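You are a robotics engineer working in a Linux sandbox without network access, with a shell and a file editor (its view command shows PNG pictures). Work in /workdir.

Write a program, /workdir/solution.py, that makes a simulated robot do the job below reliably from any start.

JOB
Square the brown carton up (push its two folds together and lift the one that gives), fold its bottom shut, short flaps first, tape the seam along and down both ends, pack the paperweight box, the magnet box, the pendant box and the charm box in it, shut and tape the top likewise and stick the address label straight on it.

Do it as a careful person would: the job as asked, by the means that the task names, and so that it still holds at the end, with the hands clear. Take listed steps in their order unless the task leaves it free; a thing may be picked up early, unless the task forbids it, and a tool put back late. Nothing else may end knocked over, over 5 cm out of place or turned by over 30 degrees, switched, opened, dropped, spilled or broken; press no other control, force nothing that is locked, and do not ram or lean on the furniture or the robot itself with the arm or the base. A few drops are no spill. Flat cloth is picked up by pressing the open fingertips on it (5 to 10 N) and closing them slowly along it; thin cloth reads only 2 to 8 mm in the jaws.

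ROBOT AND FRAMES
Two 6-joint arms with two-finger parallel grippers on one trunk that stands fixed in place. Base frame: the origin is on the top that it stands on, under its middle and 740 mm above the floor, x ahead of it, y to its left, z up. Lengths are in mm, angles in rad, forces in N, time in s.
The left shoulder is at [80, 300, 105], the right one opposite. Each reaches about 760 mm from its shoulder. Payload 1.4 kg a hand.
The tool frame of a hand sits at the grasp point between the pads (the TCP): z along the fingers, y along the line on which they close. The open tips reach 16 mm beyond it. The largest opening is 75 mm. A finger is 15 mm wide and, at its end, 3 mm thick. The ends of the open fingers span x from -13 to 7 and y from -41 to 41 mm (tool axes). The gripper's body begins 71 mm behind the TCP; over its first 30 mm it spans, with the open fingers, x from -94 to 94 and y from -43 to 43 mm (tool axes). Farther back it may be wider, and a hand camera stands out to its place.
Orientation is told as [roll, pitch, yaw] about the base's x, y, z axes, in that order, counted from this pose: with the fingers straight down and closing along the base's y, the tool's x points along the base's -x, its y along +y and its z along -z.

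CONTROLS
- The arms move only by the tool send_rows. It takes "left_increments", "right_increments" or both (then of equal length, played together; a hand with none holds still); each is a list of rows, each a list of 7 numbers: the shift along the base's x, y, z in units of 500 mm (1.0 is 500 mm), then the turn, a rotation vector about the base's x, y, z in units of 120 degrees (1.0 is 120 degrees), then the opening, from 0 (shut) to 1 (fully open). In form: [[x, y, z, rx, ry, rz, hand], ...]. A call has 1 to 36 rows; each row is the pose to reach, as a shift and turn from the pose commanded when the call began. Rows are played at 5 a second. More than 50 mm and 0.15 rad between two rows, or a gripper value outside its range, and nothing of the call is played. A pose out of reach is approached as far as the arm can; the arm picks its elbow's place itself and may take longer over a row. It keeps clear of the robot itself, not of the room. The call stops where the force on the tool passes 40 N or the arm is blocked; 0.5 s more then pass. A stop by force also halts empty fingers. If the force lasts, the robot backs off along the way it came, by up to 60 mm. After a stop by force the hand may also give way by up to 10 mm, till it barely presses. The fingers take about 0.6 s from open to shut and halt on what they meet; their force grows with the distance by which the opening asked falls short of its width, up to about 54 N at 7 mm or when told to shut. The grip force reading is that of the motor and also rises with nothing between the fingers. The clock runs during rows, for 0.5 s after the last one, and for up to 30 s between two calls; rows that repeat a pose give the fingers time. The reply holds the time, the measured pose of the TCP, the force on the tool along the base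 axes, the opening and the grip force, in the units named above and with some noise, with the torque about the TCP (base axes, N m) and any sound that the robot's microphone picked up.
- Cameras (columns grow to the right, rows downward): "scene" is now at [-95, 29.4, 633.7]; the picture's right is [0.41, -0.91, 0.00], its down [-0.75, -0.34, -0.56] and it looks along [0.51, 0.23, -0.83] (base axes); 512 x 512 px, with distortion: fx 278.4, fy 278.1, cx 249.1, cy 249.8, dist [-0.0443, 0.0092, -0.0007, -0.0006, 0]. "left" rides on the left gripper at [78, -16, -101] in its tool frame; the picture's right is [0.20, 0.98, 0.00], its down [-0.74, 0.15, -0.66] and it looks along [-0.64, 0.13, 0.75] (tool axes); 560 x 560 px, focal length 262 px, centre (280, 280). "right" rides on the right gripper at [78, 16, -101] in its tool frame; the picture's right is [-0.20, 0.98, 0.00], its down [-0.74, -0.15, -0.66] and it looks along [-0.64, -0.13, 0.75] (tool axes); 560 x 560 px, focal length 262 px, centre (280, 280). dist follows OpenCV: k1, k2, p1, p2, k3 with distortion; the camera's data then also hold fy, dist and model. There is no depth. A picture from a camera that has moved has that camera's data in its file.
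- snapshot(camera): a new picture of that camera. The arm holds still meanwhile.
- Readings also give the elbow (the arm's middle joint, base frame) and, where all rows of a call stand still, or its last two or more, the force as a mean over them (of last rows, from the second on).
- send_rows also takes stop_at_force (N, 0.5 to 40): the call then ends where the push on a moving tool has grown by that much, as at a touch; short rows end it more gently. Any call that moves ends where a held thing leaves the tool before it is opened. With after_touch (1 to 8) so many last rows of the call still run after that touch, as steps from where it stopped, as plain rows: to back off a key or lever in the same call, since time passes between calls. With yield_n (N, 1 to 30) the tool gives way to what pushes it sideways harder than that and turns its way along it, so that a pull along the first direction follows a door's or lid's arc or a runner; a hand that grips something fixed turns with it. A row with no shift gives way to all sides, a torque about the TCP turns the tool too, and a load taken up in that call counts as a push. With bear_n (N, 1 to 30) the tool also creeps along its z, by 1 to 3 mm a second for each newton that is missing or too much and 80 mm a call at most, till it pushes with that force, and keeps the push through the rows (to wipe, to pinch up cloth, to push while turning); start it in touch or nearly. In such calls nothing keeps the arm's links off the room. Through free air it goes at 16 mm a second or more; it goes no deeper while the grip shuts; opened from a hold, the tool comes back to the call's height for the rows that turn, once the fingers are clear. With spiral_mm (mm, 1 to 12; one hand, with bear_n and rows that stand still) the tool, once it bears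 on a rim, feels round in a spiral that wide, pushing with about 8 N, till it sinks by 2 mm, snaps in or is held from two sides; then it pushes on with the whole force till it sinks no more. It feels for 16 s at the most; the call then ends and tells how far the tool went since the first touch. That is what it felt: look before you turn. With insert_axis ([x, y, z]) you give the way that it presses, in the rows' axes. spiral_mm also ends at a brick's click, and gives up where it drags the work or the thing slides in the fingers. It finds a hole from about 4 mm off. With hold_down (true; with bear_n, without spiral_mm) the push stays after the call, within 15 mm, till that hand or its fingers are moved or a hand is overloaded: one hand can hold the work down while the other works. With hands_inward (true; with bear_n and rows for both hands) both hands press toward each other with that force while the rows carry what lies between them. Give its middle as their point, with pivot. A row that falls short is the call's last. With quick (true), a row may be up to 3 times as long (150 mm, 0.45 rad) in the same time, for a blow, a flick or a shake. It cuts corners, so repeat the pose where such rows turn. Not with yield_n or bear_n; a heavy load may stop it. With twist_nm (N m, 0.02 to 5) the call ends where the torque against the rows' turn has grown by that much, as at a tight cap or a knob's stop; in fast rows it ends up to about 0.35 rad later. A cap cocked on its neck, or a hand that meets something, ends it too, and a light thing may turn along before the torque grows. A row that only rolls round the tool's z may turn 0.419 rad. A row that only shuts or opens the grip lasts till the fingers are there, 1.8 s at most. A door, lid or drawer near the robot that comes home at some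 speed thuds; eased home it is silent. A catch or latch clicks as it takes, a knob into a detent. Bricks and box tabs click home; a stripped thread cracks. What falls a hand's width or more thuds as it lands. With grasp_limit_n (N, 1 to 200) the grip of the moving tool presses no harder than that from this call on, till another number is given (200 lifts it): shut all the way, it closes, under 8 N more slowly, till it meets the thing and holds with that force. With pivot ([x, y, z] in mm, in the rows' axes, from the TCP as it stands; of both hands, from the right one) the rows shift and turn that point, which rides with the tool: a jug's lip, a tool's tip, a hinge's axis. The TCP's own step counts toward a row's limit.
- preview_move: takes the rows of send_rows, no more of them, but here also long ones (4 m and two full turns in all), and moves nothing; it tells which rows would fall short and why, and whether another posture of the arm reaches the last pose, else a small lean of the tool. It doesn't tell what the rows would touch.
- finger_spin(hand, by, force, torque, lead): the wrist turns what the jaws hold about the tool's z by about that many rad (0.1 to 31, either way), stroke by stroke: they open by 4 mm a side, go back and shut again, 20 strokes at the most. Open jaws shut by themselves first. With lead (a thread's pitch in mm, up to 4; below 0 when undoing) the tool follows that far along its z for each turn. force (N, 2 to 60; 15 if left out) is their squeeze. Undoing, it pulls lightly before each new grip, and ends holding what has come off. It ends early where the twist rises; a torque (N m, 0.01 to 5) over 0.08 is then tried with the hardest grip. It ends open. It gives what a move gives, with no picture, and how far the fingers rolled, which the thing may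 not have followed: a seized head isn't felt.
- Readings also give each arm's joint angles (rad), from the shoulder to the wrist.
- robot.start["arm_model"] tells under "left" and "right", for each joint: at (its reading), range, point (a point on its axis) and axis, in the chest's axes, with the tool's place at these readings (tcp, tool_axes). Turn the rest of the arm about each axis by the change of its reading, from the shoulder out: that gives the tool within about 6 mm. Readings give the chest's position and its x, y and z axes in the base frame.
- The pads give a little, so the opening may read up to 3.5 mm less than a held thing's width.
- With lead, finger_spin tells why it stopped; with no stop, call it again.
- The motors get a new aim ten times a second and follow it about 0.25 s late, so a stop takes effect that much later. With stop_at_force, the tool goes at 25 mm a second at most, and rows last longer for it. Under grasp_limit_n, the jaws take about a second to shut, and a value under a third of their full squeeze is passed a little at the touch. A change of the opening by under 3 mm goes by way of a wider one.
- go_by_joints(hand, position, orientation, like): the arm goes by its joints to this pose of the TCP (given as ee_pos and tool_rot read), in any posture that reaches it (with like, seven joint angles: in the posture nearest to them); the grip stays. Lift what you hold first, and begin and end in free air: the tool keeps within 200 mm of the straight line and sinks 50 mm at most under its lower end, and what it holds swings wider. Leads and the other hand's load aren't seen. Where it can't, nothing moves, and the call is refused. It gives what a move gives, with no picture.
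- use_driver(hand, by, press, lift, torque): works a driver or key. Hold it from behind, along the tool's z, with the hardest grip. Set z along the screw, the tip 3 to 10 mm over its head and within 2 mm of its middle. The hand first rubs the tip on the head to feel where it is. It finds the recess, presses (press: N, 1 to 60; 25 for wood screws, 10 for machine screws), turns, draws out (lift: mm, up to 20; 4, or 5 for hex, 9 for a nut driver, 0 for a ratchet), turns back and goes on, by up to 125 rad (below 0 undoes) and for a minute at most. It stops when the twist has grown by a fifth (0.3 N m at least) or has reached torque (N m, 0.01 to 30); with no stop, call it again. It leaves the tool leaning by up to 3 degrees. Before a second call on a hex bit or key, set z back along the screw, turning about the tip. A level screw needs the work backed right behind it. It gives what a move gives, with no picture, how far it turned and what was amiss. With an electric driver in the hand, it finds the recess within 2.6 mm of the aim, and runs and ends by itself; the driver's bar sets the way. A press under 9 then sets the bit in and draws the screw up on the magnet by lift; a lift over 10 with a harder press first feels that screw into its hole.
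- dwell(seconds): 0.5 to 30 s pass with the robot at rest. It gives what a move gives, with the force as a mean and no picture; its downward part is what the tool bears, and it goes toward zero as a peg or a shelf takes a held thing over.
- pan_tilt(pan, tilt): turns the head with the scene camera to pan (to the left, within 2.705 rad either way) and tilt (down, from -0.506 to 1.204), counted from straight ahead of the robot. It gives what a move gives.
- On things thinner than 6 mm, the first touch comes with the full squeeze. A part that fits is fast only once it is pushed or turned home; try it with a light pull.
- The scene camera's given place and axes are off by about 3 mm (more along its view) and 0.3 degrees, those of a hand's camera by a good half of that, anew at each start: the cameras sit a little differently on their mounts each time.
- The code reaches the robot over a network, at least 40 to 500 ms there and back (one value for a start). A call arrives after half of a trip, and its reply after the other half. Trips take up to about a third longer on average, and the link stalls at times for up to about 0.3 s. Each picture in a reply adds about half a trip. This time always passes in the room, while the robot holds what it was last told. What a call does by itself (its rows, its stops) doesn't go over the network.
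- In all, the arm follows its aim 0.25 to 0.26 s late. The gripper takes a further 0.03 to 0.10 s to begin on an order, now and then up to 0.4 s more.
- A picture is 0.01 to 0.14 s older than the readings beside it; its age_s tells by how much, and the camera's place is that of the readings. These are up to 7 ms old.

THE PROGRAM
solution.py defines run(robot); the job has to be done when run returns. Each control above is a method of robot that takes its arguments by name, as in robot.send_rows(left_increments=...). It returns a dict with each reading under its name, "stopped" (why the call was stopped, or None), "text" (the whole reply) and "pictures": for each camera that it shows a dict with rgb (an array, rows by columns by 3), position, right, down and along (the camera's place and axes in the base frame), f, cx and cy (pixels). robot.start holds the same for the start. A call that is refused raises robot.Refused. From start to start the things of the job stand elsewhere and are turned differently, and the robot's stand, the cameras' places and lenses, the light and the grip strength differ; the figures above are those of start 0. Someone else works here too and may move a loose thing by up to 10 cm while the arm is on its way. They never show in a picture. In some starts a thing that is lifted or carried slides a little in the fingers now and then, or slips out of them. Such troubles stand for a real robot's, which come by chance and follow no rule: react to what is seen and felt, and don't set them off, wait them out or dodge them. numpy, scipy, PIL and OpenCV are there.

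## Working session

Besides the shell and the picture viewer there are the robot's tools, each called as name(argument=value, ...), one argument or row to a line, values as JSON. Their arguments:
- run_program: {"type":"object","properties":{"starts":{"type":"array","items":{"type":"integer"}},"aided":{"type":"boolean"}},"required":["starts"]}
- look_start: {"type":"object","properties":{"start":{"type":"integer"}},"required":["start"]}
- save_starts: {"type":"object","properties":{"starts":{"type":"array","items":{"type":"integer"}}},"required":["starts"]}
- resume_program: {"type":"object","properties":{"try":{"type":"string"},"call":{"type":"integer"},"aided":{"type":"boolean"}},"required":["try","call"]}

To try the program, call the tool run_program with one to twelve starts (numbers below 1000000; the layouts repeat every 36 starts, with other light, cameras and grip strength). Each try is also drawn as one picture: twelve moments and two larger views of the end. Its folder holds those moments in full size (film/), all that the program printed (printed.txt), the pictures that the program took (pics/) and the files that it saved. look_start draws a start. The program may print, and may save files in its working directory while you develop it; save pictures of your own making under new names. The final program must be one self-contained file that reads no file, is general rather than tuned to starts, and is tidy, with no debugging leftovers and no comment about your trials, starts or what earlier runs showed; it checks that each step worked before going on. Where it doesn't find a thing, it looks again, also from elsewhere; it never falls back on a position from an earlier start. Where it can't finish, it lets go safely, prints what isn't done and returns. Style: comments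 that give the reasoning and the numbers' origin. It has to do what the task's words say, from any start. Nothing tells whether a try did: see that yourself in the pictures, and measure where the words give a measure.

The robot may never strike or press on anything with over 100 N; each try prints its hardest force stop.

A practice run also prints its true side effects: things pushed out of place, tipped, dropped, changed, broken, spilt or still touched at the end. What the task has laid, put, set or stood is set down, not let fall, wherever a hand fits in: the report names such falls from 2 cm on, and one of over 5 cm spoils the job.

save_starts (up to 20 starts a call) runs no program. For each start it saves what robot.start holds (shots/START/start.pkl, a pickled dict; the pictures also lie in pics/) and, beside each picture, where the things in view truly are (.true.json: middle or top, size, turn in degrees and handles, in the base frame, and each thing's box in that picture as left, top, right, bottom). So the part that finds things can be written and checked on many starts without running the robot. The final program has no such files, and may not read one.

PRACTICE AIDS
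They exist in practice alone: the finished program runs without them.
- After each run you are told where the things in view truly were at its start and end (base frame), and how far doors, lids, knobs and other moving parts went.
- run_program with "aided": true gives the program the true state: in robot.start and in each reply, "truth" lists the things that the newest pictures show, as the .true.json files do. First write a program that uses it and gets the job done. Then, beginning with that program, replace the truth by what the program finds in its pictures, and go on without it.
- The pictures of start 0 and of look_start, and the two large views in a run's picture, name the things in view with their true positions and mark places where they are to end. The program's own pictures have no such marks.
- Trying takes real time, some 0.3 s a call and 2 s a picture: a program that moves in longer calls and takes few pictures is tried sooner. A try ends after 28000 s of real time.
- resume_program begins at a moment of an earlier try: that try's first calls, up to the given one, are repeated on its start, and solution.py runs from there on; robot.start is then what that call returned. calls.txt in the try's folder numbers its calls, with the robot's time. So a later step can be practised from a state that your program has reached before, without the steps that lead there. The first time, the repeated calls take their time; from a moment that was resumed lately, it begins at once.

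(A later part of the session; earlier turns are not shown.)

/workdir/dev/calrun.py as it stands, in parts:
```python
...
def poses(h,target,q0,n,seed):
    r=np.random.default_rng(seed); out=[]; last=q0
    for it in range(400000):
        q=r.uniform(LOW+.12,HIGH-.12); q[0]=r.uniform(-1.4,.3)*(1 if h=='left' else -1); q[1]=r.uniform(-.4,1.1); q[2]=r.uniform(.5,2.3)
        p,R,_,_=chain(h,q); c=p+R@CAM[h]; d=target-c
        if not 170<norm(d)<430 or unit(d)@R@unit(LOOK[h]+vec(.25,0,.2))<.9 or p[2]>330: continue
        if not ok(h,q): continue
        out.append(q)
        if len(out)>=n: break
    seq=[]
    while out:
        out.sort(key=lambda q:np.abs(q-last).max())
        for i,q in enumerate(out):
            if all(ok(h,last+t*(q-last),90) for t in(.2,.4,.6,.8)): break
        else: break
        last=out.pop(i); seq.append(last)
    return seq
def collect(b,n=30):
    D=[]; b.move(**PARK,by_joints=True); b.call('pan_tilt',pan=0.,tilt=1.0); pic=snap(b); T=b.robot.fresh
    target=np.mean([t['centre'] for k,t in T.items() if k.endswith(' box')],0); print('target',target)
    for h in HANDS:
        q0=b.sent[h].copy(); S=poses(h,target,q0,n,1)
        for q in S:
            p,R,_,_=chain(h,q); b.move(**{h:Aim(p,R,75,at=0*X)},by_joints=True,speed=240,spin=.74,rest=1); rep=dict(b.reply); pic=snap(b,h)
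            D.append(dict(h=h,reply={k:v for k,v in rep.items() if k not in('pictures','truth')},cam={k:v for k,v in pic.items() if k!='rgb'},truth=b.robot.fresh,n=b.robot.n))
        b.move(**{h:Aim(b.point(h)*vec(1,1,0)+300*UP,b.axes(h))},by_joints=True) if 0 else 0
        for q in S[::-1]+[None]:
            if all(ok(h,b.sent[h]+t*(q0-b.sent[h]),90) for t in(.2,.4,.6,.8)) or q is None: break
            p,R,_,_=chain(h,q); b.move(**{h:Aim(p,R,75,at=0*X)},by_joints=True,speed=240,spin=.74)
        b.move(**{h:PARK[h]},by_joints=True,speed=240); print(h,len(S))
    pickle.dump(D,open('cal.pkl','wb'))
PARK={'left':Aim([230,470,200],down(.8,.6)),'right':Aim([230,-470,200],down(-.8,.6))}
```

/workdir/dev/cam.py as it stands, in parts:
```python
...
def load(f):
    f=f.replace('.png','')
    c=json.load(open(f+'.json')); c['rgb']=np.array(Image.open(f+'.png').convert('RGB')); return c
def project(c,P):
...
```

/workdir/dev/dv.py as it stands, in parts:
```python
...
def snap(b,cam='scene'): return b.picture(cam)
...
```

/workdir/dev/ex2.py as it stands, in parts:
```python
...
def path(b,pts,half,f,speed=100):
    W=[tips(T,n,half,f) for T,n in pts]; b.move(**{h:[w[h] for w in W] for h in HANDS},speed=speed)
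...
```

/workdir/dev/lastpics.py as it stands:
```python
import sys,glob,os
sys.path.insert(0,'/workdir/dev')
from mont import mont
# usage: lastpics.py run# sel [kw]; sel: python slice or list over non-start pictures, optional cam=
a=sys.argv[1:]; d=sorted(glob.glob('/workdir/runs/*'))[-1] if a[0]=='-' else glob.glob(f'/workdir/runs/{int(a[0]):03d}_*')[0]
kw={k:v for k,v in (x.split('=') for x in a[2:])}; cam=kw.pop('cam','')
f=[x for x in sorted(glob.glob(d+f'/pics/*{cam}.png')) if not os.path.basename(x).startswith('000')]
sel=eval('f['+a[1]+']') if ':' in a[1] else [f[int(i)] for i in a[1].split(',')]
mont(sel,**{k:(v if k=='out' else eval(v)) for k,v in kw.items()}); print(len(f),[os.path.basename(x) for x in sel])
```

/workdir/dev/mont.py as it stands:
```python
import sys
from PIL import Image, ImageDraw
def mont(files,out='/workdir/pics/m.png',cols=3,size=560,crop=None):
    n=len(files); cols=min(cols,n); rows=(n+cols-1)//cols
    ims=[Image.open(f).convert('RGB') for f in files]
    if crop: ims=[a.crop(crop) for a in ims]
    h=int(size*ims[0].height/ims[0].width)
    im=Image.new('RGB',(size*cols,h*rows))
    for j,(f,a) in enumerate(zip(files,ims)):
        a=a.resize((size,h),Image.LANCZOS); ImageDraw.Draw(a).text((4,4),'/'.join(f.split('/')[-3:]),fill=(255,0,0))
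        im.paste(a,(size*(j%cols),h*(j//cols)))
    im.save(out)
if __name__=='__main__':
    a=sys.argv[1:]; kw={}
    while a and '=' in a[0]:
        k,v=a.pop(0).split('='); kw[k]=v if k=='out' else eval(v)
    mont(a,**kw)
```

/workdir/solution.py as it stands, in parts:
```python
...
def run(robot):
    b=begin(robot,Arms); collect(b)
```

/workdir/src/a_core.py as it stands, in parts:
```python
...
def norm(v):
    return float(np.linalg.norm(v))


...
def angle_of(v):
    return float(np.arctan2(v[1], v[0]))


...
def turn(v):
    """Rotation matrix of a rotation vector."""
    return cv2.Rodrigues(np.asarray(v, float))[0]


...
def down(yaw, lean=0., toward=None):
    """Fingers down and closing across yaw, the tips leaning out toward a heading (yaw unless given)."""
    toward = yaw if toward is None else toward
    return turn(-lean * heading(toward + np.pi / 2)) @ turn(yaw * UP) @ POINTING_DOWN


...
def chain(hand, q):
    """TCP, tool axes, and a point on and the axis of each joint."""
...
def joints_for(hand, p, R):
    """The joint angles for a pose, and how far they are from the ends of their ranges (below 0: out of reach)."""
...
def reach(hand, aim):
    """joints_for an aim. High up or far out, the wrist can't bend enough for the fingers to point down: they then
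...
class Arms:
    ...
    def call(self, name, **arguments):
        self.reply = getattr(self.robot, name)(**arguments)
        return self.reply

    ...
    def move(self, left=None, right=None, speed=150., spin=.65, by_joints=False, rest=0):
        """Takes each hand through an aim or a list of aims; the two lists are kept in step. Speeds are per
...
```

run_program(
  starts=[0,2,8],
  aided=true,
)

```text
start 0: the program ran to its end; ended at 146 s after 125 calls; force stops 0; side effects: none; picture: runs/039_start0/film.png
truly, at the start (base frame, mm): paperweight box middle [282.0, -10.0, 28.0], turned -160.0 degrees; brown carton inside top [254.0, 231.0, 74.0], turned 99.0 degrees; magnet box middle [186.0, -39.0, 28.0], turned -168.0 degrees; pendant box middle [310.0, -106.0, 28.0], turned -165.0 degrees; charm box middle [214.0, -135.0, 28.0], turned -157.0 degrees; address label middle [318.0, 682.0, 75.0], turned 81.0 degrees; brown carton front bottom flap middle [295.0, 237.0, 2.0], turned to 0.0 degrees (shut 90.0, open 0.0); brown carton left bottom flap middle [296.0, 207.0, 8.0], turned to 0.0 degrees (shut 90.0, open 0.0); brown carton back bottom flap middle [274.0, 375.0, 11.0], turned to 0.0 degrees (shut 90.0, open 0.0); brown carton left wall middle [214.0, 194.0, 8.0], turned to 2.0 degrees (shut 90.0, open 0.0); brown carton back wall middle [189.0, 362.0, 11.0], turned to 178.0 degrees (shut 90.0, open 0.0); goods board middle [248.0, -72.0, 4.0], turned -163.0 degrees; brown carton left top flap middle [133.0, 182.0, 8.0], turned to 0.0 degrees (shut 90.0, open 0.0); brown carton front top flap middle [124.0, 211.0, 2.0], turned to 0.0 degrees (shut 90.0, open 0.0); brown carton back top flap middle [103.0, 349.0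, 11.0], turned to 0.0 degrees (shut 90.0, open 0.0); red tape gun middle [175.0, 523.0, 29.0], turned 176.0 degrees
truly, at the end (base frame, mm): paperweight box middle [282.0, -10.0, 28.0], turned -160.0 degrees; brown carton inside top [254.0, 231.0, 74.0], turned 99.0 degrees; magnet box middle [186.0, -39.0, 28.0], turned -168.0 degrees; pendant box middle [310.0, -106.0, 28.0], turned -165.0 degrees; charm box middle [214.0, -135.0, 28.0], turned -157.0 degrees; address label middle [318.0, 682.0, 75.0], turned 81.0 degrees; red tape gun middle [175.0, 523.0, 29.0], turned 176.0 degrees; brown carton back bottom flap middle [274.0, 375.0, 11.0], turned to 0.0 degrees (shut 90.0, open 0.0); brown carton back wall middle [189.0, 362.0, 11.0], turned to 178.0 degrees (shut 90.0, open 0.0); brown carton back top flap middle [103.0, 349.0, 11.0], turned to 0.0 degrees (shut 90.0, open 0.0); label feeder middle [292.0, 686.0, 38.0], turned 81.0 degrees; brown carton front bottom flap middle [295.0, 237.0, 2.0], turned to 0.0 degrees (shut 90.0, open 0.0); brown carton left bottom flap middle [296.0, 207.0, 8.0], turned to 0.0 degrees (shut 90.0, open 0.0); brown carton left wall middle [214.0, 194.0, 8.0], turned to 2.0 degrees (shut 90.0, open 0.0); brown carton front top flap middle [124.0, 211.0, 2.0], turned to 0.0 degrees (shut 90.0, open 0.0); brown carton left top flap middle [133.0, 182.0, 8.0], turned to 0.0 degrees (shut 90.0, open 0.0)
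truly, parts that move: brown carton front bottom flap turns from 90 (shut) to 0 (open) degrees: 0 at the start, 0 to 0 on the way, 0 at the end; brown carton left bottom flap turns from 90 (shut) to 0 (open) degrees: 0 at the start, 0 to 0 on the way, 0 at the end; brown carton back bottom flap turns from 90 (shut) to 0 (open) degrees: 0 at the start, 0 to 0 on the way, 0 at the end; brown carton left wall turns from 90 (shut) to 0 (open) degrees: 2 at the start, 2 to 2 on the way, 2 at the end; brown carton back wall turns from 90 (shut) to 0 (open) degrees: 178 at the start, 178 to 178 on the way, 178 at the end; brown carton left top flap turns from 90 (shut) to 0 (open) degrees: 0 at the start, 0 to 0 on the way, 0 at the end; brown carton front top flap turns from 90 (shut) to 0 (open) degrees: 0 at the start, 0 to 0 on the way, 0 at the end; brown carton back top flap turns from 90 (shut) to 0 (open) degrees: 0 at the start, 0 to 0 on the way, 0 at the end

start 2: the program ran to its end; ended at 131 s after 125 calls; force stops 0; side effects: none; picture: runs/039_start2/film.png
truly, at the start (base frame, mm): paperweight box middle [362.0, -132.0, 28.0], turned 105.0 degrees; brown carton inside top [346.0, 175.0, 74.0], turned 94.0 degrees; magnet box middle [340.0, -35.0, 28.0], turned 97.0 degrees; pendant box middle [264.0, -154.0, 28.0], turned 100.0 degrees; charm box middle [242.0, -56.0, 28.0], turned 108.0 degrees; address label middle [319.0, 660.0, 75.0], turned 121.0 degrees; brown carton back bottom flap middle [378.0, 317.0, 11.0], turned to 0.0 degrees (shut 90.0, open 0.0); brown carton back wall middle [292.0, 312.0, 11.0], turned to 178.0 degrees (shut 90.0, open 0.0); brown carton front bottom flap middle [388.0, 178.0, 2.0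], turned to 0.0 degrees (shut 90.0, open 0.0); brown carton left bottom flap middle [386.0, 147.0, 8.0], turned to 0.0 degrees (shut 90.0, open 0.0); brown carton left wall middle [303.0, 142.0, 8.0], turned to 2.0 degrees (shut 90.0, open 0.0); brown carton back top flap middle [206.0, 306.0, 11.0], turned to 0.0 degrees (shut 90.0, open 0.0); goods board middle [302.0, -94.0, 4.0], turned 102.0 degrees; brown carton front top flap middle [215.0, 166.0, 2.0], turned to 0.0 degrees (shut 90.0, open 0.0); brown carton left top flap middle [221.0, 136.0, 8.0], turned to 0.0 degrees (shut 90.0, open 0.0); red tape gun middle [224.0, 468.0, 29.0], turned -176.0 degrees
truly, at the end (base frame, mm): paperweight box middle [362.0, -132.0, 28.0], turned 105.0 degrees; brown carton inside top [346.0, 175.0, 74.0], turned 94.0 degrees; magnet box middle [340.0, -35.0, 28.0], turned 97.0 degrees; pendant box middle [264.0, -154.0, 28.0], turned 100.0 degrees; charm box middle [242.0, -56.0, 28.0], turned 108.0 degrees; address label middle [319.0, 660.0, 75.0], turned 121.0 degrees; red tape gun middle [224.0, 468.0, 29.0], turned -176.0 degrees; brown carton back top flap middle [206.0, 306.0, 11.0], turned to 0.0 degrees (shut 90.0, open 0.0); brown carton back wall middle [292.0, 312.0, 11.0], turned to 178.0 degrees (shut 90.0, open 0.0); label feeder middle [297.0, 647.0, 38.0], turned 121.0 degrees; brown carton back bottom flap middle [378.0, 317.0, 11.0], turned to 0.0 degrees (shut 90.0, open 0.0); brown carton front top flap middle [215.0, 166.0, 2.0], turned to 0.0 degrees (shut 90.0, open 0.0); brown carton left top flap middle [221.0, 136.0, 8.0], turned to 0.0 degrees (shut 90.0, open 0.0); brown carton left wall middle [303.0, 142.0, 8.0], turned to 2.0 degrees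 (shut 90.0, open 0.0); brown carton front bottom flap middle [388.0, 178.0, 2.0], turned to 0.0 degrees (shut 90.0, open 0.0); brown carton left bottom flap middle [386.0, 147.0, 8.0], turned to 0.0 degrees (shut 90.0, open 0.0)
truly, parts that move: brown carton back bottom flap turns from 90 (shut) to 0 (open) degrees: 0 at the start, 0 to 0 on the way, 0 at the end; brown carton back wall turns from 90 (shut) to 0 (open) degrees: 178 at the start, 178 to 178 on the way, 178 at the end; brown carton front bottom flap turns from 90 (shut) to 0 (open) degrees: 0 at the start, 0 to 0 on the way, 0 at the end; brown carton left bottom flap turns from 90 (shut) to 0 (open) degrees: 0 at the start, 0 to 0 on the way, 0 at the end; brown carton left wall turns from 90 (shut) to 0 (open) degrees: 2 at the start, 2 to 2 on the way, 2 at the end; brown carton back top flap turns from 90 (shut) to 0 (open) degrees: 0 at the start, 0 to 0 on the way, 0 at the end; brown carton front top flap turns from 90 (shut) to 0 (open) degrees: 0 at the start, 0 to 0 on the way, 0 at the end; brown carton left top flap turns from 90 (shut) to 0 (open) degrees: 0 at the start, 0 to 0 on the way, 0 at the end

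start 8: the program ran to its end; ended at 134 s after 125 calls; force stops 0; side effects: none; picture: runs/039_start8/film.png
truly, at the start (base frame, mm): paperweight box middle [284.0, -157.0, 28.0], turned 77.0 degrees; brown carton inside top [293.0, 163.0, 74.0], turned 99.0 degrees; magnet box middle [313.0, -61.0, 28.0], turned 69.0 degrees; pendant box middle [188.0, -129.0, 28.0], turned 72.0 degrees; charm box middle [217.0, -33.0, 28.0], turned 80.0 degrees; address label middle [308.0, 623.0, 75.0], turned 89.0 degrees; brown carton back bottom flap middle [313.0, 308.0, 11.0], turned to 0.0 degrees (shut 90.0, open 0.0); brown carton front bottom flap middle [335.0, 170.0, 2.0], turned to 0.0 degrees (shut 90.0, open 0.0); brown carton left bottom flap middle [335.0, 139.0, 8.0], turned to 0.0 degrees (shut 90.0, open 0.0); brown carton back wall middle [228.0, 295.0, 11.0], turned to 178.0 degrees (shut 90.0, open 0.0); brown carton left wall middle [254.0, 127.0, 8.0], turned to 2.0 degrees (shut 90.0, open 0.0); goods board middle [251.0, -95.0, 4.0], turned 74.0 degrees; brown carton back top flap middle [143.0, 282.0, 11.0], turned to 0.0 degrees (shut 90.0, open 0.0); red tape gun middle [200.0, 472.0, 29.0], turned 176.0 degrees; brown carton front top flap middle [164.0, 143.0, 2.0], turned to 0.0 degrees (shut 90.0, open 0.0); brown carton left top flap middle [173.0, 114.0, 8.0], turned to 0.0 degrees (shut 90.0, open 0.0)
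truly, at the end (base frame, mm): paperweight box middle [284.0, -157.0, 28.0], turned 77.0 degrees; brown carton inside top [293.0, 163.0, 74.0], turned 99.0 degrees; magnet box middle [313.0, -61.0, 28.0], turned 69.0 degrees; pendant box middle [188.0, -129.0, 28.0], turned 72.0 degrees; charm box middle [217.0, -33.0, 28.0], turned 80.0 degrees; address label middle [308.0, 623.0, 75.0], turned 89.0 degrees; red tape gun middle [200.0, 472.0, 29.0], turned 176.0 degrees; label feeder middle [282.0, 624.0, 38.0], turned 89.0 degrees; brown carton back wall middle [228.0, 295.0, 11.0], turned to 178.0 degrees (shut 90.0, open 0.0); brown carton back bottom flap middle [313.0, 308.0, 11.0], turned to 0.0 degrees (shut 90.0, open 0.0); brown carton back top flap middle [143.0, 282.0, 11.0], turned to 0.0 degrees (shut 90.0, open 0.0); brown carton front bottom flap middle [335.0, 170.0, 2.0], turned to 0.0 degrees (shut 90.0, open 0.0); brown carton front top flap middle [164.0, 143.0, 2.0], turned to 0.0 degrees (shut 90.0, open 0.0); brown carton left wall middle [254.0, 127.0, 8.0], turned to 2.0 degrees (shut 90.0, open 0.0); brown carton left bottom flap middle [335.0, 139.0, 8.0], turned to 0.0 degrees (shut 90.0, open 0.0); brown carton left top flap middle [173.0, 114.0, 8.0], turned to 0.0 degrees (shut 90.0, open 0.0)
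truly, parts that move: brown carton back bottom flap turns from 90 (shut) to 0 (open) degrees: 0 at the start, 0 to 0 on the way, 0 at the end; brown carton front bottom flap turns from 90 (shut) to 0 (open) degrees: 0 at the start, 0 to 0 on the way, 0 at the end; brown carton left bottom flap turns from 90 (shut) to 0 (open) degrees: 0 at the start, 0 to 0 on the way, 0 at the end; brown carton back wall turns from 90 (shut) to 0 (open) degrees: 178 at the start, 178 to 178 on the way, 178 at the end; brown carton left wall turns from 90 (shut) to 0 (open) degrees: 2 at the start, 2 to 2 on the way, 2 at the end; brown carton back top flap turns from 90 (shut) to 0 (open) degrees: 0 at the start, 0 to 0 on the way, 0 at the end; brown carton front top flap turns from 90 (shut) to 0 (open) degrees: 0 at the start, 0 to 0 on the way, 0 at the end; brown carton left top flap turns from 90 (shut) to 0 (open) degrees: 0 at the start, 0 to 0 on the way, 0 at the end
```

```bash
cd /workdir; for d in $(ls -d runs/* | tail -3); do echo $d; cut -c1-200 $d/log.txt | tail; stat -c '%y' $d/cal.pkl; done; python3 dev/lastpics.py - 2:50:4 size=260 cols=6
```

```text
runs/039_start0
target [248.  -72.5  28. ]
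left 30
right 30
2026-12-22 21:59:38.602366873 +0000
runs/039_start2
target [302.  -94.2  28. ]
left 30
right 30
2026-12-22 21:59:26.346367423 +0000
runs/039_start8
target [250.5 -95.   28. ]
left 30
right 30
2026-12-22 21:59:36.626366962 +0000
61 ['008_left.png', '017_left.png', '026_left.png', '036_left.png', '045_left.png', '054_left.png', '064_left.png', '074_left.png', '085_right.png', '094_right.png', '104_right.png', '113_right.png']
```

View /workdir/pics/m.png

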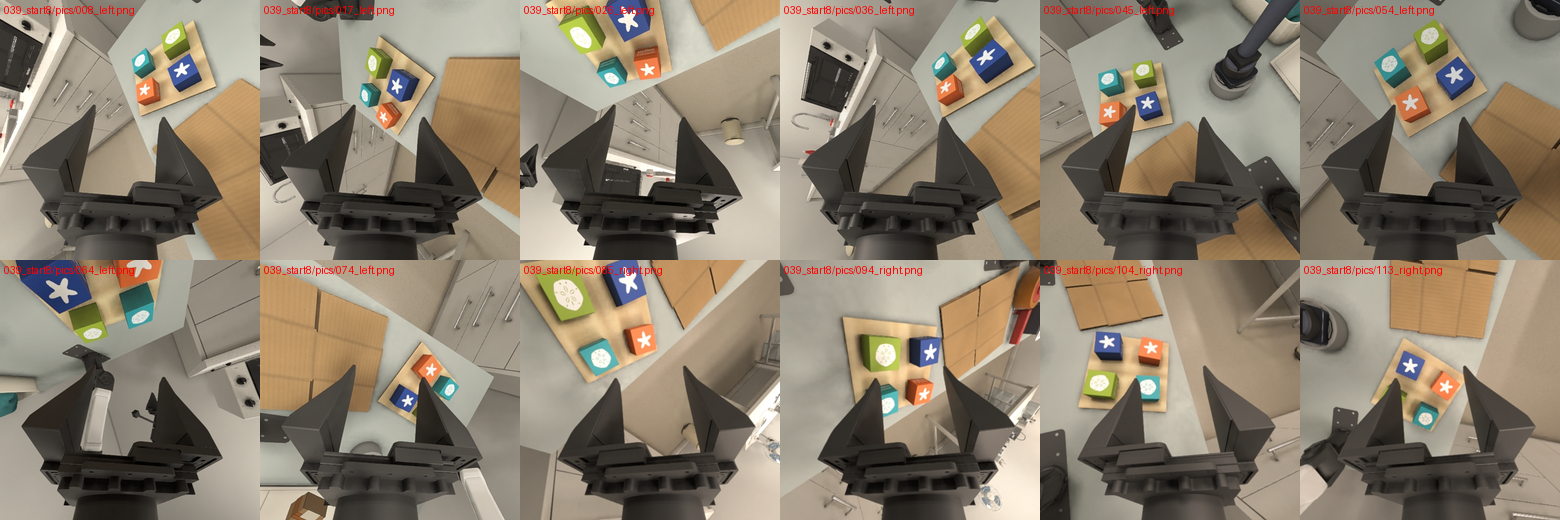

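```bash
cd /workdir/dev && cat > calfit.py <<'E'
from dv import *
from cam import project
import itertools
S=np.array(list(itertools.product((-.5,.5),repeat=3)))
def corners(t): return np.array(t['centre'])+(S*t['size'])@turn(t['yaw']*DEG*UP).T
def data(run):
    D=pickle.load(open(f'/workdir/runs/{run}/cal.pkl','rb')); out=[]
    for d in D:
        h=d['h']; r=d['reply']; R=Rotation.from_euler('xyz',r[h+'_tool_rot']).as_matrix()@POINTING_DOWN; p=np.array(r[h+'_ee_pos']); q=joints_for(h,p,R)[0]
        c=d['cam']; M=R.T@np.column_stack([c['right'],c['down'],c['along']]); o=R.T@(np.array(c['position'])-p)
        obs=[(corners(t),np.array(t['box'],float)) for k,t in d['truth'].items() if 'box' in t and (k.endswith(' box') or k in('goods board','address label'))]
        out.append(dict(h=h,q=q,p=p,R=R,M=M,o=o,c=c,obs=obs,r=r,n=d['n']))
    return out
def resid(d,p,R):
    A=R@d['M']; c=dict(position=p+R@d['o'],right=A[:,0],down=A[:,1],along=A[:,2],f=d['c']['f'],cx=d['c']['cx'],cy=d['c']['cy']); e=[]
    for P,b in d['obs']:
        u=project(c,P); x=np.r_[u.min(0),u.max(0)]-b
        e.append(x if b.min()>1 and b.max()<558 else 0*x)
    return np.concatenate(e) if e else np.zeros(0)
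if __name__=='__main__':
  for run in('039_start0','039_start2','039_start8'):
    D=data(run)
    if run.endswith('0'): print(D[0]['o'],D[5]['o'],D[0]['r']['left_joint angles'],D[0]['q'].round(3).tolist(),resid(D[0],D[0]['p'],D[0]['R']))
    for h in HANDS:
        E=[d for d in D if d['h']==h]
        def f(x): return np.concatenate([resid(d,*chain(h,d['q']+x[:6]*DEG)[:2]) for d in E])
        r=optimize.least_squares(f,np.zeros(6),loss='soft_l1'); e=f(r.x); e=e[e!=0]; e0=f(np.zeros(6))
        print(run,h,'raw med',np.median(abs(e0[e0!=0])).round(1),'offsets',r.x.round(2).tolist(),'med',np.median(abs(e)).round(2),'90%',np.percentile(abs(e),90).round(2),len(e))
E
python3 calfit.py
```

```text
[  77.6  -15.4 -100.9] [  77.2  -15.5 -101.2] [0.166, -0.237, 0.0, 1.642, 1.292, 0.855, -0.024] [-0.166, -0.237, 1.642, 1.292, 0.716, 0.025] []
numpy/_core/fromnumeric.py:3860: RuntimeWarning: Mean of empty slice.
  return _methods._mean(a, axis=axis, dtype=dtype,
numpy/_core/_methods.py:144: RuntimeWarning: invalid value encountered in scalar divide
  ret = ret.dtype.type(ret / rcount)
Traceback (most recent call last):
  File "/workdir/dev/calfit.py", line 28, in <module>
    print(run,h,'raw med',np.median(abs(e0[e0!=0])).round(1),'offsets',r.x.round(2).tolist(),'med',np.median(abs(e)).round(2),'90%',np.percentile(abs(e),90).round(2),len(e))
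                                                                                                                                    ~~~~~~~~~~~~~^^^^^^^^^^^
IndexError: index -1 is out of bounds for axis 0 with size 0
```

```bash
cd /workdir/dev && python3 - <<'E'
import pickle
D=pickle.load(open('/workdir/runs/039_start0/cal.pkl','rb'))
for d in D[:3]: print(d['truth'].keys(), d['truth'].get('magnet box'), d['cam'])
print(D[0]['reply'])
E
ls ../runs/039_start0/pics | head; head -c 700 ../shots/0/pics/000_right.true.json; ls ../shots/0/pics
```

```text
dict_keys(['paperweight box', 'inside', 'magnet box', 'pendant box', 'charm box', 'address label', 'left bottom flap', 'left wall', 'front bottom flap', 'left top flap', 'front top flap', 'back bottom flap', 'back wall', 'goods board', 'back top flap', 'red tape gun']) {'name': 'magnet box', 'centre': [186.0, -39.0, 28.0], 'size': [54.0, 54.0, 40.0], 'yaw': -168.0, 'tilt': 0, 'foot_top_z': [8.0, 48.0]} {'position': array([178.9, 227.2, 304.7]), 'right': array([ 0.2382,  0.7133, -0.6591]), 'down': array([0.5747, 0.4436, 0.6877]), 'along': array([ 0.7829, -0.5426, -0.3043]), 'f': 262.1, 'cx': 280.0, 'cy': 280.0, 'age_s': 0.027}
dict_keys(['paperweight box', 'inside', 'magnet box', 'pendant box', 'charm box', 'address label', 'left wall', 'left bottom flap', 'front bottom flap', 'left top flap', 'front top flap', 'back wall', 'back bottom flap', 'back top flap', 'goods board', 'red tape gun']) {'name': 'magnet box', 'centre': [186.0, -39.0, 28.0], 'size': [54.0, 54.0, 40.0], 'yaw': -168.0, 'tilt': 0, 'foot_top_z': [8.0, 48.0]} {'position': array([150.2, 235.7, 296.1]), 'right': array([-0.1129,  0.4479, -0.8869]), 'down': array([0.5676, 0.7618, 0.3124]), 'along': array([ 0.8156, -0.4681, -0.3401]), 'f': 262.1, 'cx': 280.0, 'cy':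 280.0, 'age_s': 0.04}
dict_keys(['paperweight box', 'inside', 'magnet box', 'pendant box', 'charm box', 'address label', 'left bottom flap', 'left wall', 'front bottom flap', 'left top flap', 'front top flap', 'back bottom flap', 'back wall', 'goods board', 'back top flap', 'red tape gun']) {'name': 'magnet box', 'centre': [186.0, -39.0, 28.0], 'size': [54.0, 54.0, 40.0], 'yaw': -168.0, 'tilt': 0, 'foot_top_z': [8.0, 48.0]} {'position': array([210.5, 227. , 271.4]), 'right': array([-0.4112,  0.3248, -0.8517]), 'down': array([0.6077, 0.7941, 0.0095]), 'along': array([ 0.6795, -0.5136, -0.5239]), 'f': 262.1, 'cx': 280.0, 'cy': 280.0, 'age_s': 0.021}
{'stopped': None, 'text': "time: 8.9\nleft_ee_pos: [275.1, 154.2, 261.6]\nleft_tool_rot: [-0.707, -0.461, -0.187]\nleft_ft_force: [-1.6, 0.3, -1.7]\nleft_torque: [0.01, -0.06, 0.05]\nleft_gripper_width: 75.1\nleft_finger_force: 0.0\nleft_joint angles: [0.166, -0.237, 0.0, 1.642, 1.292, 0.855, -0.024]\nleft_elbow: [18.5, 305.7, 362.9]\nright_ee_pos: [224.5, -461.8, 213.6]\nright_tool_rot: [-0.003, -0.592, -0.791]\nright_ft_force: [1.4, -0.7, 1.4]\nright_torque: [0.02, 0.01, 0.02]\nright_gripper_width: 75.0\nright_finger_force: 0.1\nright_joint angles: [-0.77, -0.469, 0.0, 1.885, 1.134, 1.585, 0.017]\nright_elbow: [-12.9, -230.4, 342.1]\nleft joints allow a turn about the tool's z of: [2.094, -2.269]\nchest position: [0.2, 0.1, 105.2]\nchest axes: [[1.0, 0.0, 0.0], [0.0, 1.0, 0.0], [0.0, 0.0, 1.0]]\nhead pan, tilt: [0.002, 1.0]", 'time': 8.9, 'left_ee_pos': [275.1, 154.2, 261.6], 'left_tool_rot': [-0.707, -0.461, -0.187], 'left_ft_force': [-1.6, 0.3, -1.7], 'left_torque': [0.01, -0.06, 0.05], 'left_gripper_width': 75.1, 'left_finger_force': 0.0, 'left_joint angles': [0.166, -0.237, 0.0, 1.642, 1.292, 0.855, -0.024], 'left_elbow':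 [18.5, 305.7, 362.9], 'right_ee_pos': [224.5, -461.8, 213.6], 'right_tool_rot': [-0.003, -0.592, -0.791], 'right_ft_force': [1.4, -0.7, 1.4], 'right_torque': [0.02, 0.01, 0.02], 'right_gripper_width': 75.0, 'right_finger_force': 0.1, 'right_joint angles': [-0.77, -0.469, 0.0, 1.885, 1.134, 1.585, 0.017], 'right_elbow': [-12.9, -230.4, 342.1], "left joints allow a turn about the tool's z of": [2.094, -2.269], 'chest position': [0.2, 0.1, 105.2], 'chest axes': [[1.0, 0.0, 0.0], [0.0, 1.0, 0.0], [0.0, 0.0, 1.0]], 'head pan, tilt': [0.002, 1.0]}
000_left.json
000_left.png
000_right.json
000_right.png
000_scene.json
000_scene.png
003_scene.json
003_scene.png
005_left.json
005_left.png
{"time_s": 0.0, "things": [{"name": "paperweight box", "centre": [282.0, -10.0, 28.0], "size": [54.0, 54.0, 40.0], "yaw": -160.0, "tilt": 0, "foot_top_z": [8.0, 48.0]}, {"name": "brown carton inside", "top": [254.0, 231.0, 74.0], "size": [188.0, 128.0], "yaw": 99.0}, {"name": "magnet box", "centre": [186.0, -39.0, 28.0], "size": [54.0, 54.0, 40.0], "yaw": -168.0, "tilt": 0, "foot_top_z": [8.0, 48.0]}, {"name": "pendant box", "centre": [310.0, -106.0, 28.0], "size": [54.0, 54.0, 40.0], "yaw": -165.0, "tilt": 0, "foot_top_z": [8.0, 48.0], "box": [550, 0, 560, 41]}, {"name": "charm box", "centre": [214.0, -135.0, 28.0], "size": [54.0, 54.0, 40.0], "yaw": -157.0, "tilt": 0, "foot_top_z": [8.0, 4000_left.json
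000_left.png
000_left.true.json
000_right.json
000_right.png
000_right.true.json
000_scene.json
000_scene.png
000_scene.true.json
```

```bash
cd /workdir/dev && cat > calfit.py <<'E'
from dv import *
from cam import project
from PIL import Image
HUE={'paperweight box':(165,200),'magnet box':(5,26),'pendant box':(58,95),'charm box':(212,245)}
def emblems(rgb):
    hsv=cv2.cvtColor(cv2.GaussianBlur(rgb,(0,0),.7).astype(np.float32)/255,cv2.COLOR_RGB2HSV); out={}
    for k,(a,b) in HUE.items():
        m=(hsv[...,0]>a)&(hsv[...,0]<b)&(hsv[...,1]>(.55 if k[0]=='m' else .35))&(hsv[...,2]>.15)
        holes,n=ndimage.label(ndimage.binary_fill_holes(m)&~m); c=[]
        for i in range(1,n+1):
            w=holes==i
            if w.sum()>40 and np.median(hsv[w][:,1])<.35 and np.median(hsv[w][:,2])>.55: c.append(np.argwhere(w)[:,::-1]+.0)
        if c: out[k]=max(c,key=len)
    return out
def data(run):
    fn=f'/workdir/runs/{run}/cal2.pkl'
    if os.path.exists(fn): return pickle.load(open(fn,'rb'))
    D=pickle.load(open(f'/workdir/runs/{run}/cal.pkl','rb')); out=[]; F=[f for f in sorted(glob.glob(f'/workdir/runs/{run}/pics/*.png')) if '/000' not in f and 'scene' not in f]
    for d,f in zip(D,F):
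        h=d['h']; r=d['reply']; R=Rotation.from_euler('xyz',r[h+'_tool_rot']).as_matrix()@POINTING_DOWN; p=np.array(r[h+'_ee_pos']); q=joints_for(h,p,R)[0]
        c=d['cam']; M=R.T@np.column_stack([c['right'],c['down'],c['along']]); o=R.T@(np.array(c['position'])-p); obs=[]
        for k,px in emblems(np.array(Image.open(f).convert('RGB'))).items():
            if k not in d['truth']: continue
            ray=np.c_[(px+.5-280)/c['f'],np.ones(len(px))]; W=ray@(R@M).T; w=1/np.abs(W[:,2])**3; pl=(W/np.abs(W[:,2:])*w[:,None]).sum(0)@(R@M)
            P=vec(*d['truth'][k]['centre'][:2],48); u=pl[:2]/pl[2]*c['f']+280
            if norm(project(c,P[None])[0]-u)<60: obs.append((P,u,k))
        out.append(dict(h=h,q=q,p=p,R=R,M=M,o=o,c=c,obs=obs,r=r,n=d['n'],f=f))
    pickle.dump(out,open(fn,'wb')); return out
def resid(d,p,R):
    if not d['obs']: return np.zeros(0)
    A=R@d['M']; c=dict(position=p+R@d['o'],right=A[:,0],down=A[:,1],along=A[:,2],f=d['c']['f'],cx=280,cy=280)
    return (project(c,np.array([o[0] for o in d['obs']]))-[o[1] for o in d['obs']]).ravel()
RUNS=('039_start0','039_start2','039_start8')
if __name__=='__main__':
  for run in RUNS:
    D=data(run)
    for h in HANDS:
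        E=[d for d in D if d['h']==h]
        for name,n in(('off',6),('off+mount',12)):
            def f(x):
                x=np.r_[x,np.zeros(12-len(x))]; e=[]
                for d in E:
                    p,R=chain(h,d['q']+x[:6]*DEG)[:2]; e.append(resid(d,p+R@x[6:9],R@turn(x[9:12]*DEG)))
                return np.concatenate(e+[x[:6]*.1,x[6:9]*.2,x[9:]*.5])
            r=optimize.least_squares(f,np.zeros(n),loss='soft_l1'); e=f(r.x)[:-12]; e0=f(np.zeros(6))[:-12]
            print(run,h,name,'raw rms',e0.std().round(1),r.x.round(1).tolist(),'rms',e.std().round(2),'90%',np.percentile(abs(e),90).round(2),len(e))
E
python3 calfit.py
```

```text
039_start0 left off raw rms 5.9 [0.5, -0.4, 1.1, 0.1, -0.2, 1.5] rms 1.55 90% 2.69 198
039_start0 left off+mount raw rms 5.9 [0.4, 0.4, 0.3, 0.4, -0.3, 1.5, 2.5, -0.4, -4.4, 0.0, 0.1, 0.1] rms 1.0 90% 1.73 198
039_start0 right off raw rms 5.4 [0.3, -0.8, 0.6, -0.9, 0.8, -2.0] rms 2.2 90% 4.19 178
039_start0 right off+mount raw rms 5.4 [0.6, 0.3, 0.1, -0.5, 0.8, -1.5, -2.6, -0.2, -0.2, -0.0, -0.3, -0.0] rms 1.04 90% 1.72 178
039_start2 left off raw rms 14.9 [0.6, 1.0, -0.6, 2.8, -1.6, 0.2] rms 1.52 90% 2.35 188
039_start2 left off+mount raw rms 14.9 [0.6, 1.0, -0.7, 2.9, -1.6, 0.2, 0.7, -1.6, -0.1, -0.4, 0.0, 0.2] rms 1.43 90% 2.14 188
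039_start2 right off raw rms 7.2 [-0.4, -1.9, 2.2, -2.4, -1.9, 0.7] rms 1.93 90% 3.19 168
039_start2 right off+mount raw rms 7.2 [-0.5, -1.7, 2.7, -3.0, -2.2, 1.0, -0.6, 1.2, -3.5, 0.4, 0.0, -0.1] rms 1.44 90% 2.27 168
039_start8 left off raw rms 7.0 [0.6, 0.5, -0.0, 0.5, -0.3, -4.2] rms 1.44 90% 2.62 202
039_start8 left off+mount raw rms 7.0 [0.5, 1.0, -0.4, 0.7, -0.1, -4.0, 0.4, 0.2, -2.2, -0.1, -0.4, -0.2] rms 1.02 90% 1.61 202
039_start8 right off raw rms 5.1 [-1.3, -0.1, 0.8, -0.4, -2.4, -1.7] rms 1.29 90% 1.97 170
039_start8 right off+mount raw rms 5.1 [-1.1, 0.3, 0.5, -0.2, -2.1, -1.4, 1.0, 1.1, -1.1, 0.1, -0.2, -0.2] rms 1.07 90% 1.73 170
```

```bash
cd /workdir/dev && cat > calfit2.py <<'E'
from calfit import *
def grav(h,q):
    p,R,P,A=chain(h,q); M=[(p+R@vec(-30,0,-95),8.,6),(P[4],4.,5),((P[3]+P[4])/2,4.,4),((P[2]+P[3])/2,10.,3),((P[1]+P[2])/2,14.,2)]; t=np.zeros(6)
    for c,w,n in M: t[:n]+=np.cross(A[:n],c-P[:n])@(-w*UP)
    return t/1000
G=[(h,[d for d in data(run) if d['h']==h]) for run in RUNS for h in HANDS]
for h,E in G:
    last=None
    for d in E: d['t']=grav(h,d['q']); d['dir']=np.sign(d['q']-last) if last is not None else np.zeros(6); last=d['q']
print(np.round(np.percentile([d['t'] for h,E in G for d in E],[0,50,100],axis=0),2).tolist())
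def lin(h,E):
    """linearised about the offset+mount fit"""
    def f(x,d):
        p,R=chain(h,d['q']+x[:6]*DEG)[:2]; return resid(d,p+R@x[6:9],R@turn(x[9:12]*DEG))
    x0=optimize.least_squares(lambda x:np.concatenate([f(x,d) for d in E]+[x*.2]),np.zeros(12)).x
    for d in E:
        e=f(x0,d); d['J']=np.array([(f(x0+1e-3*v,d)-e)/1e-3 for v in np.eye(12)]).T; d['e']=e-d['J']@x0
        d['K']=np.zeros((len(e),8)); p,R=chain(h,d['q']+x0[:6]*DEG)[:2]
        for i,o in enumerate(d['obs']):
            for j in range(2):
                d2=dict(d,obs=[(o[0]+np.eye(3)[j],o[1])]); d['K'][2*i:2*i+2,2*list(HUE).index(o[2])+j]=f(x0,d2)-e[2*i:2*i+2]
for h,E in G: lin(h,E)
def fit(extra,per=False,say=True):
    rows=[];y=[]; m=len(extra(G[0][1][0])[0]) if extra else 0; n=20+(m if per else 0); N=n*len(G)+(0 if per else m)
    for g,(h,E) in enumerate(G):
        for d in E:
            A=np.zeros((len(d['e']),N)); A[:,g*n:g*n+12]=d['J']; A[:,g*n+12:g*n+20]=d['K']
            if m: A[:,slice(g*n+20,g*n+n) if per else slice(N-m,N)]=d['J'][:,:6]@extra(d)
            rows.append(A); y.append(-d['e'])
    A=np.vstack(rows); y=np.concatenate(y); pr=np.full(N,.3); 
    for g in range(len(G)): pr[g*n:g*n+20]=[.5]*6+[.45]*3+[4]*3+[1.5]*8
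    x=np.linalg.lstsq(np.vstack([A,np.diag(pr)]),np.r_[y,np.zeros(N)],rcond=None)[0]; e=A@x-y
    print('rms',e.std().round(2),'shared',x[n*len(G):].round(2).tolist())
    if say:
        for g in range(len(G)): print('    ',x[g*n:g*n+6].round(1).tolist(),x[g*n+6:g*n+9].round(1).tolist(),x[g*n+20:g*n+n].round(2).tolist())
fit(None)
print('compliance'); fit(lambda d:np.diag(d['t']))
print('backlash'); fit(lambda d:np.diag(np.tanh(d['t']/.1)),say=False)
print('dir'); fit(lambda d:np.diag(d['dir']),say=False)
print('all'); fit(lambda d:np.c_[np.diag(d['t']),np.diag(np.tanh(d['t']/.1)),np.diag(d['dir'])],say=False)
print('scale per'); fit(lambda d:np.diag(d['q']-[0,0,1.8,1.1,0,0]),True)
print('compl per'); fit(lambda d:np.diag(d['t']),True)
print('backlash per'); fit(lambda d:np.diag(np.tanh(d['t']/.1)),True)
print('dir per'); fit(lambda d:np.diag(d['dir']),True)
E
python3 calfit2.py
```

```text
[[0.0, 2.22, 4.66, -0.39, -0.56, -0.08], [0.0, 4.57, 5.49, 0.33, 0.05, 0.0], [0.0, 11.57, 6.38, 1.11, 0.52, 0.11]]
rms 0.89 shared []
     [0.5, 0.1, 0.7, 0.2, -0.2, 1.4] [3.4, -0.5, -4.8] []
     [0.6, 0.5, -0.1, -0.4, 0.9, -1.7] [-2.6, 0.3, -0.6] []
     [0.7, 0.9, -0.5, 2.9, -1.5, -0.0] [1.4, -1.0, -1.0] []
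     [-0.3, -1.1, 1.9, -2.7, -2.1, 0.8] [-0.4, 0.7, -2.0] []
     [0.5, 1.0, -0.4, 0.7, -0.1, -4.3] [0.3, 0.4, -2.0] []
     [-1.1, 0.4, 0.4, -0.2, -2.2, -1.4] [1.1, 0.6, -1.4] []
compliance
rms 0.85 shared [0.0, 0.01, 0.04, 0.16, 0.73, 0.26]
     [0.6, -0.5, 0.6, 0.2, -0.1, 1.3] [3.3, -0.2, -3.1] []
     [0.5, -0.0, -0.2, -0.3, 0.8, -1.7] [-2.4, 0.3, 0.9] []
     [0.7, 0.4, -0.7, 3.0, -1.5, -0.0] [1.7, -0.7, 0.6] []
     [-0.3, -1.5, 1.7, -2.6, -2.2, 0.8] [-0.4, 0.6, -0.5] []
     [0.6, 0.5, -0.4, 0.5, 0.1, -4.3] [0.3, 0.5, -0.4] []
     [-1.1, 0.1, 0.0, -0.0, -2.3, -1.4] [1.3, 0.7, 0.1] []
backlash
rms 0.85 shared [-0.0, -0.01, 0.41, 0.06, 0.17, 0.13]
dir
rms 0.65 shared [-0.15, -0.04, -0.04, -0.03, -0.04, 0.01]
all
rms 0.56 shared [-0.0, 0.03, 0.01, 0.25, 0.16, -0.6, 0.0, -0.4, 0.52, 0.07, 0.19, -0.0, -0.15, -0.05, -0.03, -0.03, -0.03, -0.01]
scale per
rms 0.77 shared []
     [0.4, 0.3, -0.2, 1.2, -0.1, 1.4] [3.0, 0.0, -2.4] [-0.15, -0.08, 0.12, -0.52, -0.47, -0.02]
     [0.7, 0.4, 0.0, -0.5, 0.8, -1.8] [-2.8, 0.2, -0.4] [-0.17, -0.43, -0.18, 0.07, -0.09, 0.07]
     [0.2, 1.8, -1.9, 3.8, -1.5, -0.0] [0.8, -0.5, -0.3] [-0.48, -0.6, -0.0, -0.48, -0.32, 0.11]
     [-0.4, -2.1, 2.7, -2.7, -1.9, 1.0] [-1.2, 0.5, -0.3] [0.51, 0.49, -0.84, -0.72, -0.23, 0.01]
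     [0.6, 0.6, -0.0, 0.6, 0.1, -4.3] [-0.4, 0.5, -0.4] [-0.05, 0.05, -0.23, -0.28, -0.35, 0.0]
     [-1.2, 0.2, 0.2, 0.3, -2.2, -1.4] [0.7, 0.8, 0.4] [0.11, 0.38, -0.09, -0.74, -0.36, 0.11]
compl per
rms 0.81 shared []
     [0.5, -0.1, 0.3, 0.3, -0.2, 1.4] [3.2, -0.1, -3.5] [0.0, -0.02, 0.08, 0.14, 0.46, -1.46]
     [0.6, 0.2, 0.4, -0.5, 0.8, -1.7] [-2.3, 0.3, 0.2] [-0.0, -0.02, -0.07, 0.18, 0.36, 1.42]
     [0.6, 1.2, -0.7, 2.9, -1.6, 0.0] [1.6, -0.7, -0.3] [0.0, -0.05, -0.01, 0.36, 0.29, -0.68]
     [-0.3, -2.7, 3.1, -2.7, -2.2, 0.9] [-0.8, 0.4, 0.5] [-0.0, 0.18, -0.15, 0.52, 1.09, 1.5]
     [0.7, -0.0, -0.8, 0.6, 0.2, -4.4] [-0.1, 0.4, 0.0] [-0.0, 0.06, 0.15, -0.01, 1.11, -0.45]
     [-1.1, -0.3, -0.0, -0.2, -2.2, -1.3] [1.1, 0.6, -0.0] [0.0, 0.07, 0.1, 0.19, 0.62, 1.75]
backlash per
rms 0.83 shared []
     [0.5, -0.1, 0.2, 0.1, -0.1, 1.4] [3.4, -0.5, -3.9] [-0.0, -0.15, 0.63, 0.07, 0.14, -0.09]
     [0.6, 0.0, -0.0, -0.3, 0.8, -1.6] [-2.3, 0.1, 0.7] [-0.0, 0.08, -0.05, 0.07, 0.21, 0.16]
     [0.7, 0.2, -0.1, 3.2, -1.5, 0.0] [1.4, -1.0, -1.1] [-0.0, 0.66, -0.36, -0.24, -0.02, -0.05]
     [-0.3, -0.4, 0.5, -2.5, -2.2, 0.7] [-0.1, 0.1, -0.4] [-0.0, -1.15, 1.42, 0.09, 0.37, -0.01]
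     [0.6, 0.2, -0.0, 0.6, 0.1, -4.4] [0.5, 0.3, -1.0] [-0.0, 0.53, -0.12, 0.04, 0.19, 0.25]
     [-1.1, -0.0, 0.1, -0.1, -2.2, -1.3] [1.5, 0.5, 0.1] [0.0, -0.06, 0.28, 0.09, 0.26, 0.3]
dir per
rms 0.62 shared []
     [0.5, 0.1, 0.7, 0.2, -0.2, 1.3] [2.9, -0.5, -4.1] [-0.14, -0.06, -0.01, -0.05, -0.04, -0.0]
     [0.6, 0.5, -0.1, -0.4, 0.8, -1.7] [-3.0, 0.2, 0.8] [-0.15, -0.04, -0.05, -0.03, -0.05, 0.0]
     [0.7, 1.0, -0.6, 2.8, -1.5, -0.1] [0.8, -0.9, -0.8] [-0.15, -0.11, -0.0, -0.01, -0.02, 0.02]
     [-0.3, -1.3, 2.4, -3.0, -2.2, 0.8] [-1.1, 0.5, -1.7] [-0.13, 0.02, -0.12, -0.01, -0.07, 0.03]
     [0.6, 0.7, 0.0, 0.4, 0.0, -4.5] [-0.4, 0.4, -1.2] [-0.13, -0.0, -0.01, -0.02, -0.03, -0.05]
     [-1.1, 0.5, 0.3, -0.1, -2.2, -1.4] [0.3, 0.3, -0.4] [-0.16, 0.0, -0.04, -0.04, -0.04, -0.0]
```

```bash
cd /workdir
python3 - <<'E'
s=open('dev/calrun.py').read()
s=s.replace("norm(d)<430","norm(d)<(430 if abs(target[1]-BASE[h][1])<600 else 560)")
s=s.replace("print('target',target)","print('target',target)\n    if target[1]<-400: b.move(right=Aim([150,-600,360],down(-1.3,1.1)),by_joints=True)")
s=s.replace("q[0]=r.uniform(-1.4,.3)*(1 if h=='left' else -1)","q[0]=angle_of(target-BASE[h])+r.uniform(-.8,.9)")
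s=s.replace("b.call('pan_tilt',pan=0.,tilt=1.0); pic=snap(b); T=b.robot.fresh","T=b.robot.T")
open('dev/calrun.py','w').write(s)
E
cd dev; timeout 200 python3 -c "
from calrun import *
for h in HANDS:
    S=poses(h,vec(186,-572,28),reach(h,PARK[h])[0],30,1); print(len(S)); print(np.round(np.percentile(S,[0,50,100],axis=0),1)) if S else 0
"
```

```text
28
[[-1.4  0.1  0.6 -0.9 -0.1 -1.9]
 [-1.1  0.6  1.2  0.3  0.6 -0.3]
 [-0.7  1.1  2.   1.1  1.4  1.8]]
30
[[-1.9 -0.4  1.5  0.8 -0.8 -1.8]
 [-1.3 -0.2  1.8  1.2 -0.1  0.5]
 [-0.4  0.3  2.2  1.4  0.9  1.9]]
```

run_program(
  starts=[13],
  aided=true,
)

```text
start 13: the program ran to its end; ended at 27 s after 18 calls; force stops 0; side effects: none; picture: runs/040_start13/film.png
truly, at the start (base frame, mm): brown carton middle [247.0, -187.0, 2.0], turned 98.0 degrees; paperweight box middle [182.0, -502.0, 28.0], turned -129.0 degrees; brown carton inside top [292.0, -181.0, 74.0], turned 98.0 degrees; magnet box middle [115.0, -576.0, 28.0], turned -137.0 degrees; pendant box middle [257.0, -568.0, 28.0], turned -134.0 degrees; charm box middle [190.0, -643.0, 28.0], turned -126.0 degrees; address label middle [277.0, 312.0, 75.0], turned 121.0 degrees; brown carton left bottom flap middle [333.0, -205.0, 8.0], turned to 0.0 degrees (shut 90.0, open 0.0); label feeder middle [254.0, 299.0, 38.0], turned 121.0 degrees; brown carton front bottom flap middle [333.0, -175.0, 2.0], turned to 0.0 degrees (shut 90.0, open 0.0); brown carton left wall middle [252.0, -217.0, 8.0], turned to 2.0 degrees (shut 90.0, open 0.0); brown carton left top flap middle [170.0, -229.0, 8.0], turned to 0.0 degrees (shut 90.0, open 0.0); brown carton front top flap middle [162.0, -199.0, 2.0], turned to 0.0 degrees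 (shut 90.0, open 0.0); red tape gun middle [208.0, 115.0, 29.0], turned -175.0 degrees; brown carton back bottom flap middle [313.0, -37.0, 11.0], turned to 0.0 degrees (shut 90.0, open 0.0); brown carton back wall middle [228.0, -49.0, 11.0], turned to 178.0 degrees (shut 90.0, open 0.0)
truly, at the end (base frame, mm): paperweight box middle [182.0, -502.0, 28.0], turned -129.0 degrees; brown carton inside top [292.0, -181.0, 74.0], turned 98.0 degrees; magnet box middle [115.0, -576.0, 28.0], turned -137.0 degrees; pendant box middle [257.0, -568.0, 28.0], turned -134.0 degrees; charm box middle [190.0, -643.0, 28.0], turned -126.0 degrees; address label middle [277.0, 312.0, 75.0], turned 121.0 degrees; brown carton left top flap middle [170.0, -229.0, 8.0], turned to 0.0 degrees (shut 90.0, open 0.0); brown carton left wall middle [252.0, -217.0, 8.0], turned to 2.0 degrees (shut 90.0, open 0.0); brown carton front top flap middle [162.0, -199.0, 2.0], turned to 0.0 degrees (shut 90.0, open 0.0); brown carton left bottom flap middle [333.0, -205.0, 8.0], turned to 0.0 degrees (shut 90.0, open 0.0); brown carton front bottom flap middle [333.0, -175.0, 2.0], turned to 0.0 degrees (shut 90.0, open 0.0); brown carton back top flap middle [142.0, -61.0, 11.0], turned to 0.0 degrees (shut 90.0, open 0.0); brown carton back wall middle [228.0, -49.0, 11.0], turned to 178.0 degrees (shut 90.0, open 0.0); brown carton back bottom flap middle [313.0, -37.0, 11.0], turned to 0.0 degrees (shut 90.0, open 0.0); goods board middle [186.0, -572.0, 4.0], turned -132.0 degrees; leaflet middle [-192.0, -141.0, 133.0], turned 93.0 degrees
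truly, parts that move: brown carton left bottom flap turns from 90 (shut) to 0 (open) degrees: 0 at the start, 0 to 0 on the way, 0 at the end; brown carton front bottom flap turns from 90 (shut) to 0 (open) degrees: 0 at the start, 0 to 0 on the way, 0 at the end; brown carton left wall turns from 90 (shut) to 0 (open) degrees: 2 at the start, 2 to 2 on the way, 2 at the end; brown carton left top flap turns from 90 (shut) to 0 (open) degrees: 0 at the start, 0 to 0 on the way, 0 at the end; brown carton front top flap turns from 90 (shut) to 0 (open) degrees: 0 at the start, 0 to 0 on the way, 0 at the end; brown carton back bottom flap turns from 90 (shut) to 0 (open) degrees: 0 at the start, 0 to 0 on the way, 0 at the end; brown carton back wall turns from 90 (shut) to 0 (open) degrees: 178 at the start, 178 to 178 on the way, 178 at the end; brown carton back top flap turns from 90 (shut) to 0 (open) degrees: 0 at the start, 0 to 0 on the way, 0 at the end
```

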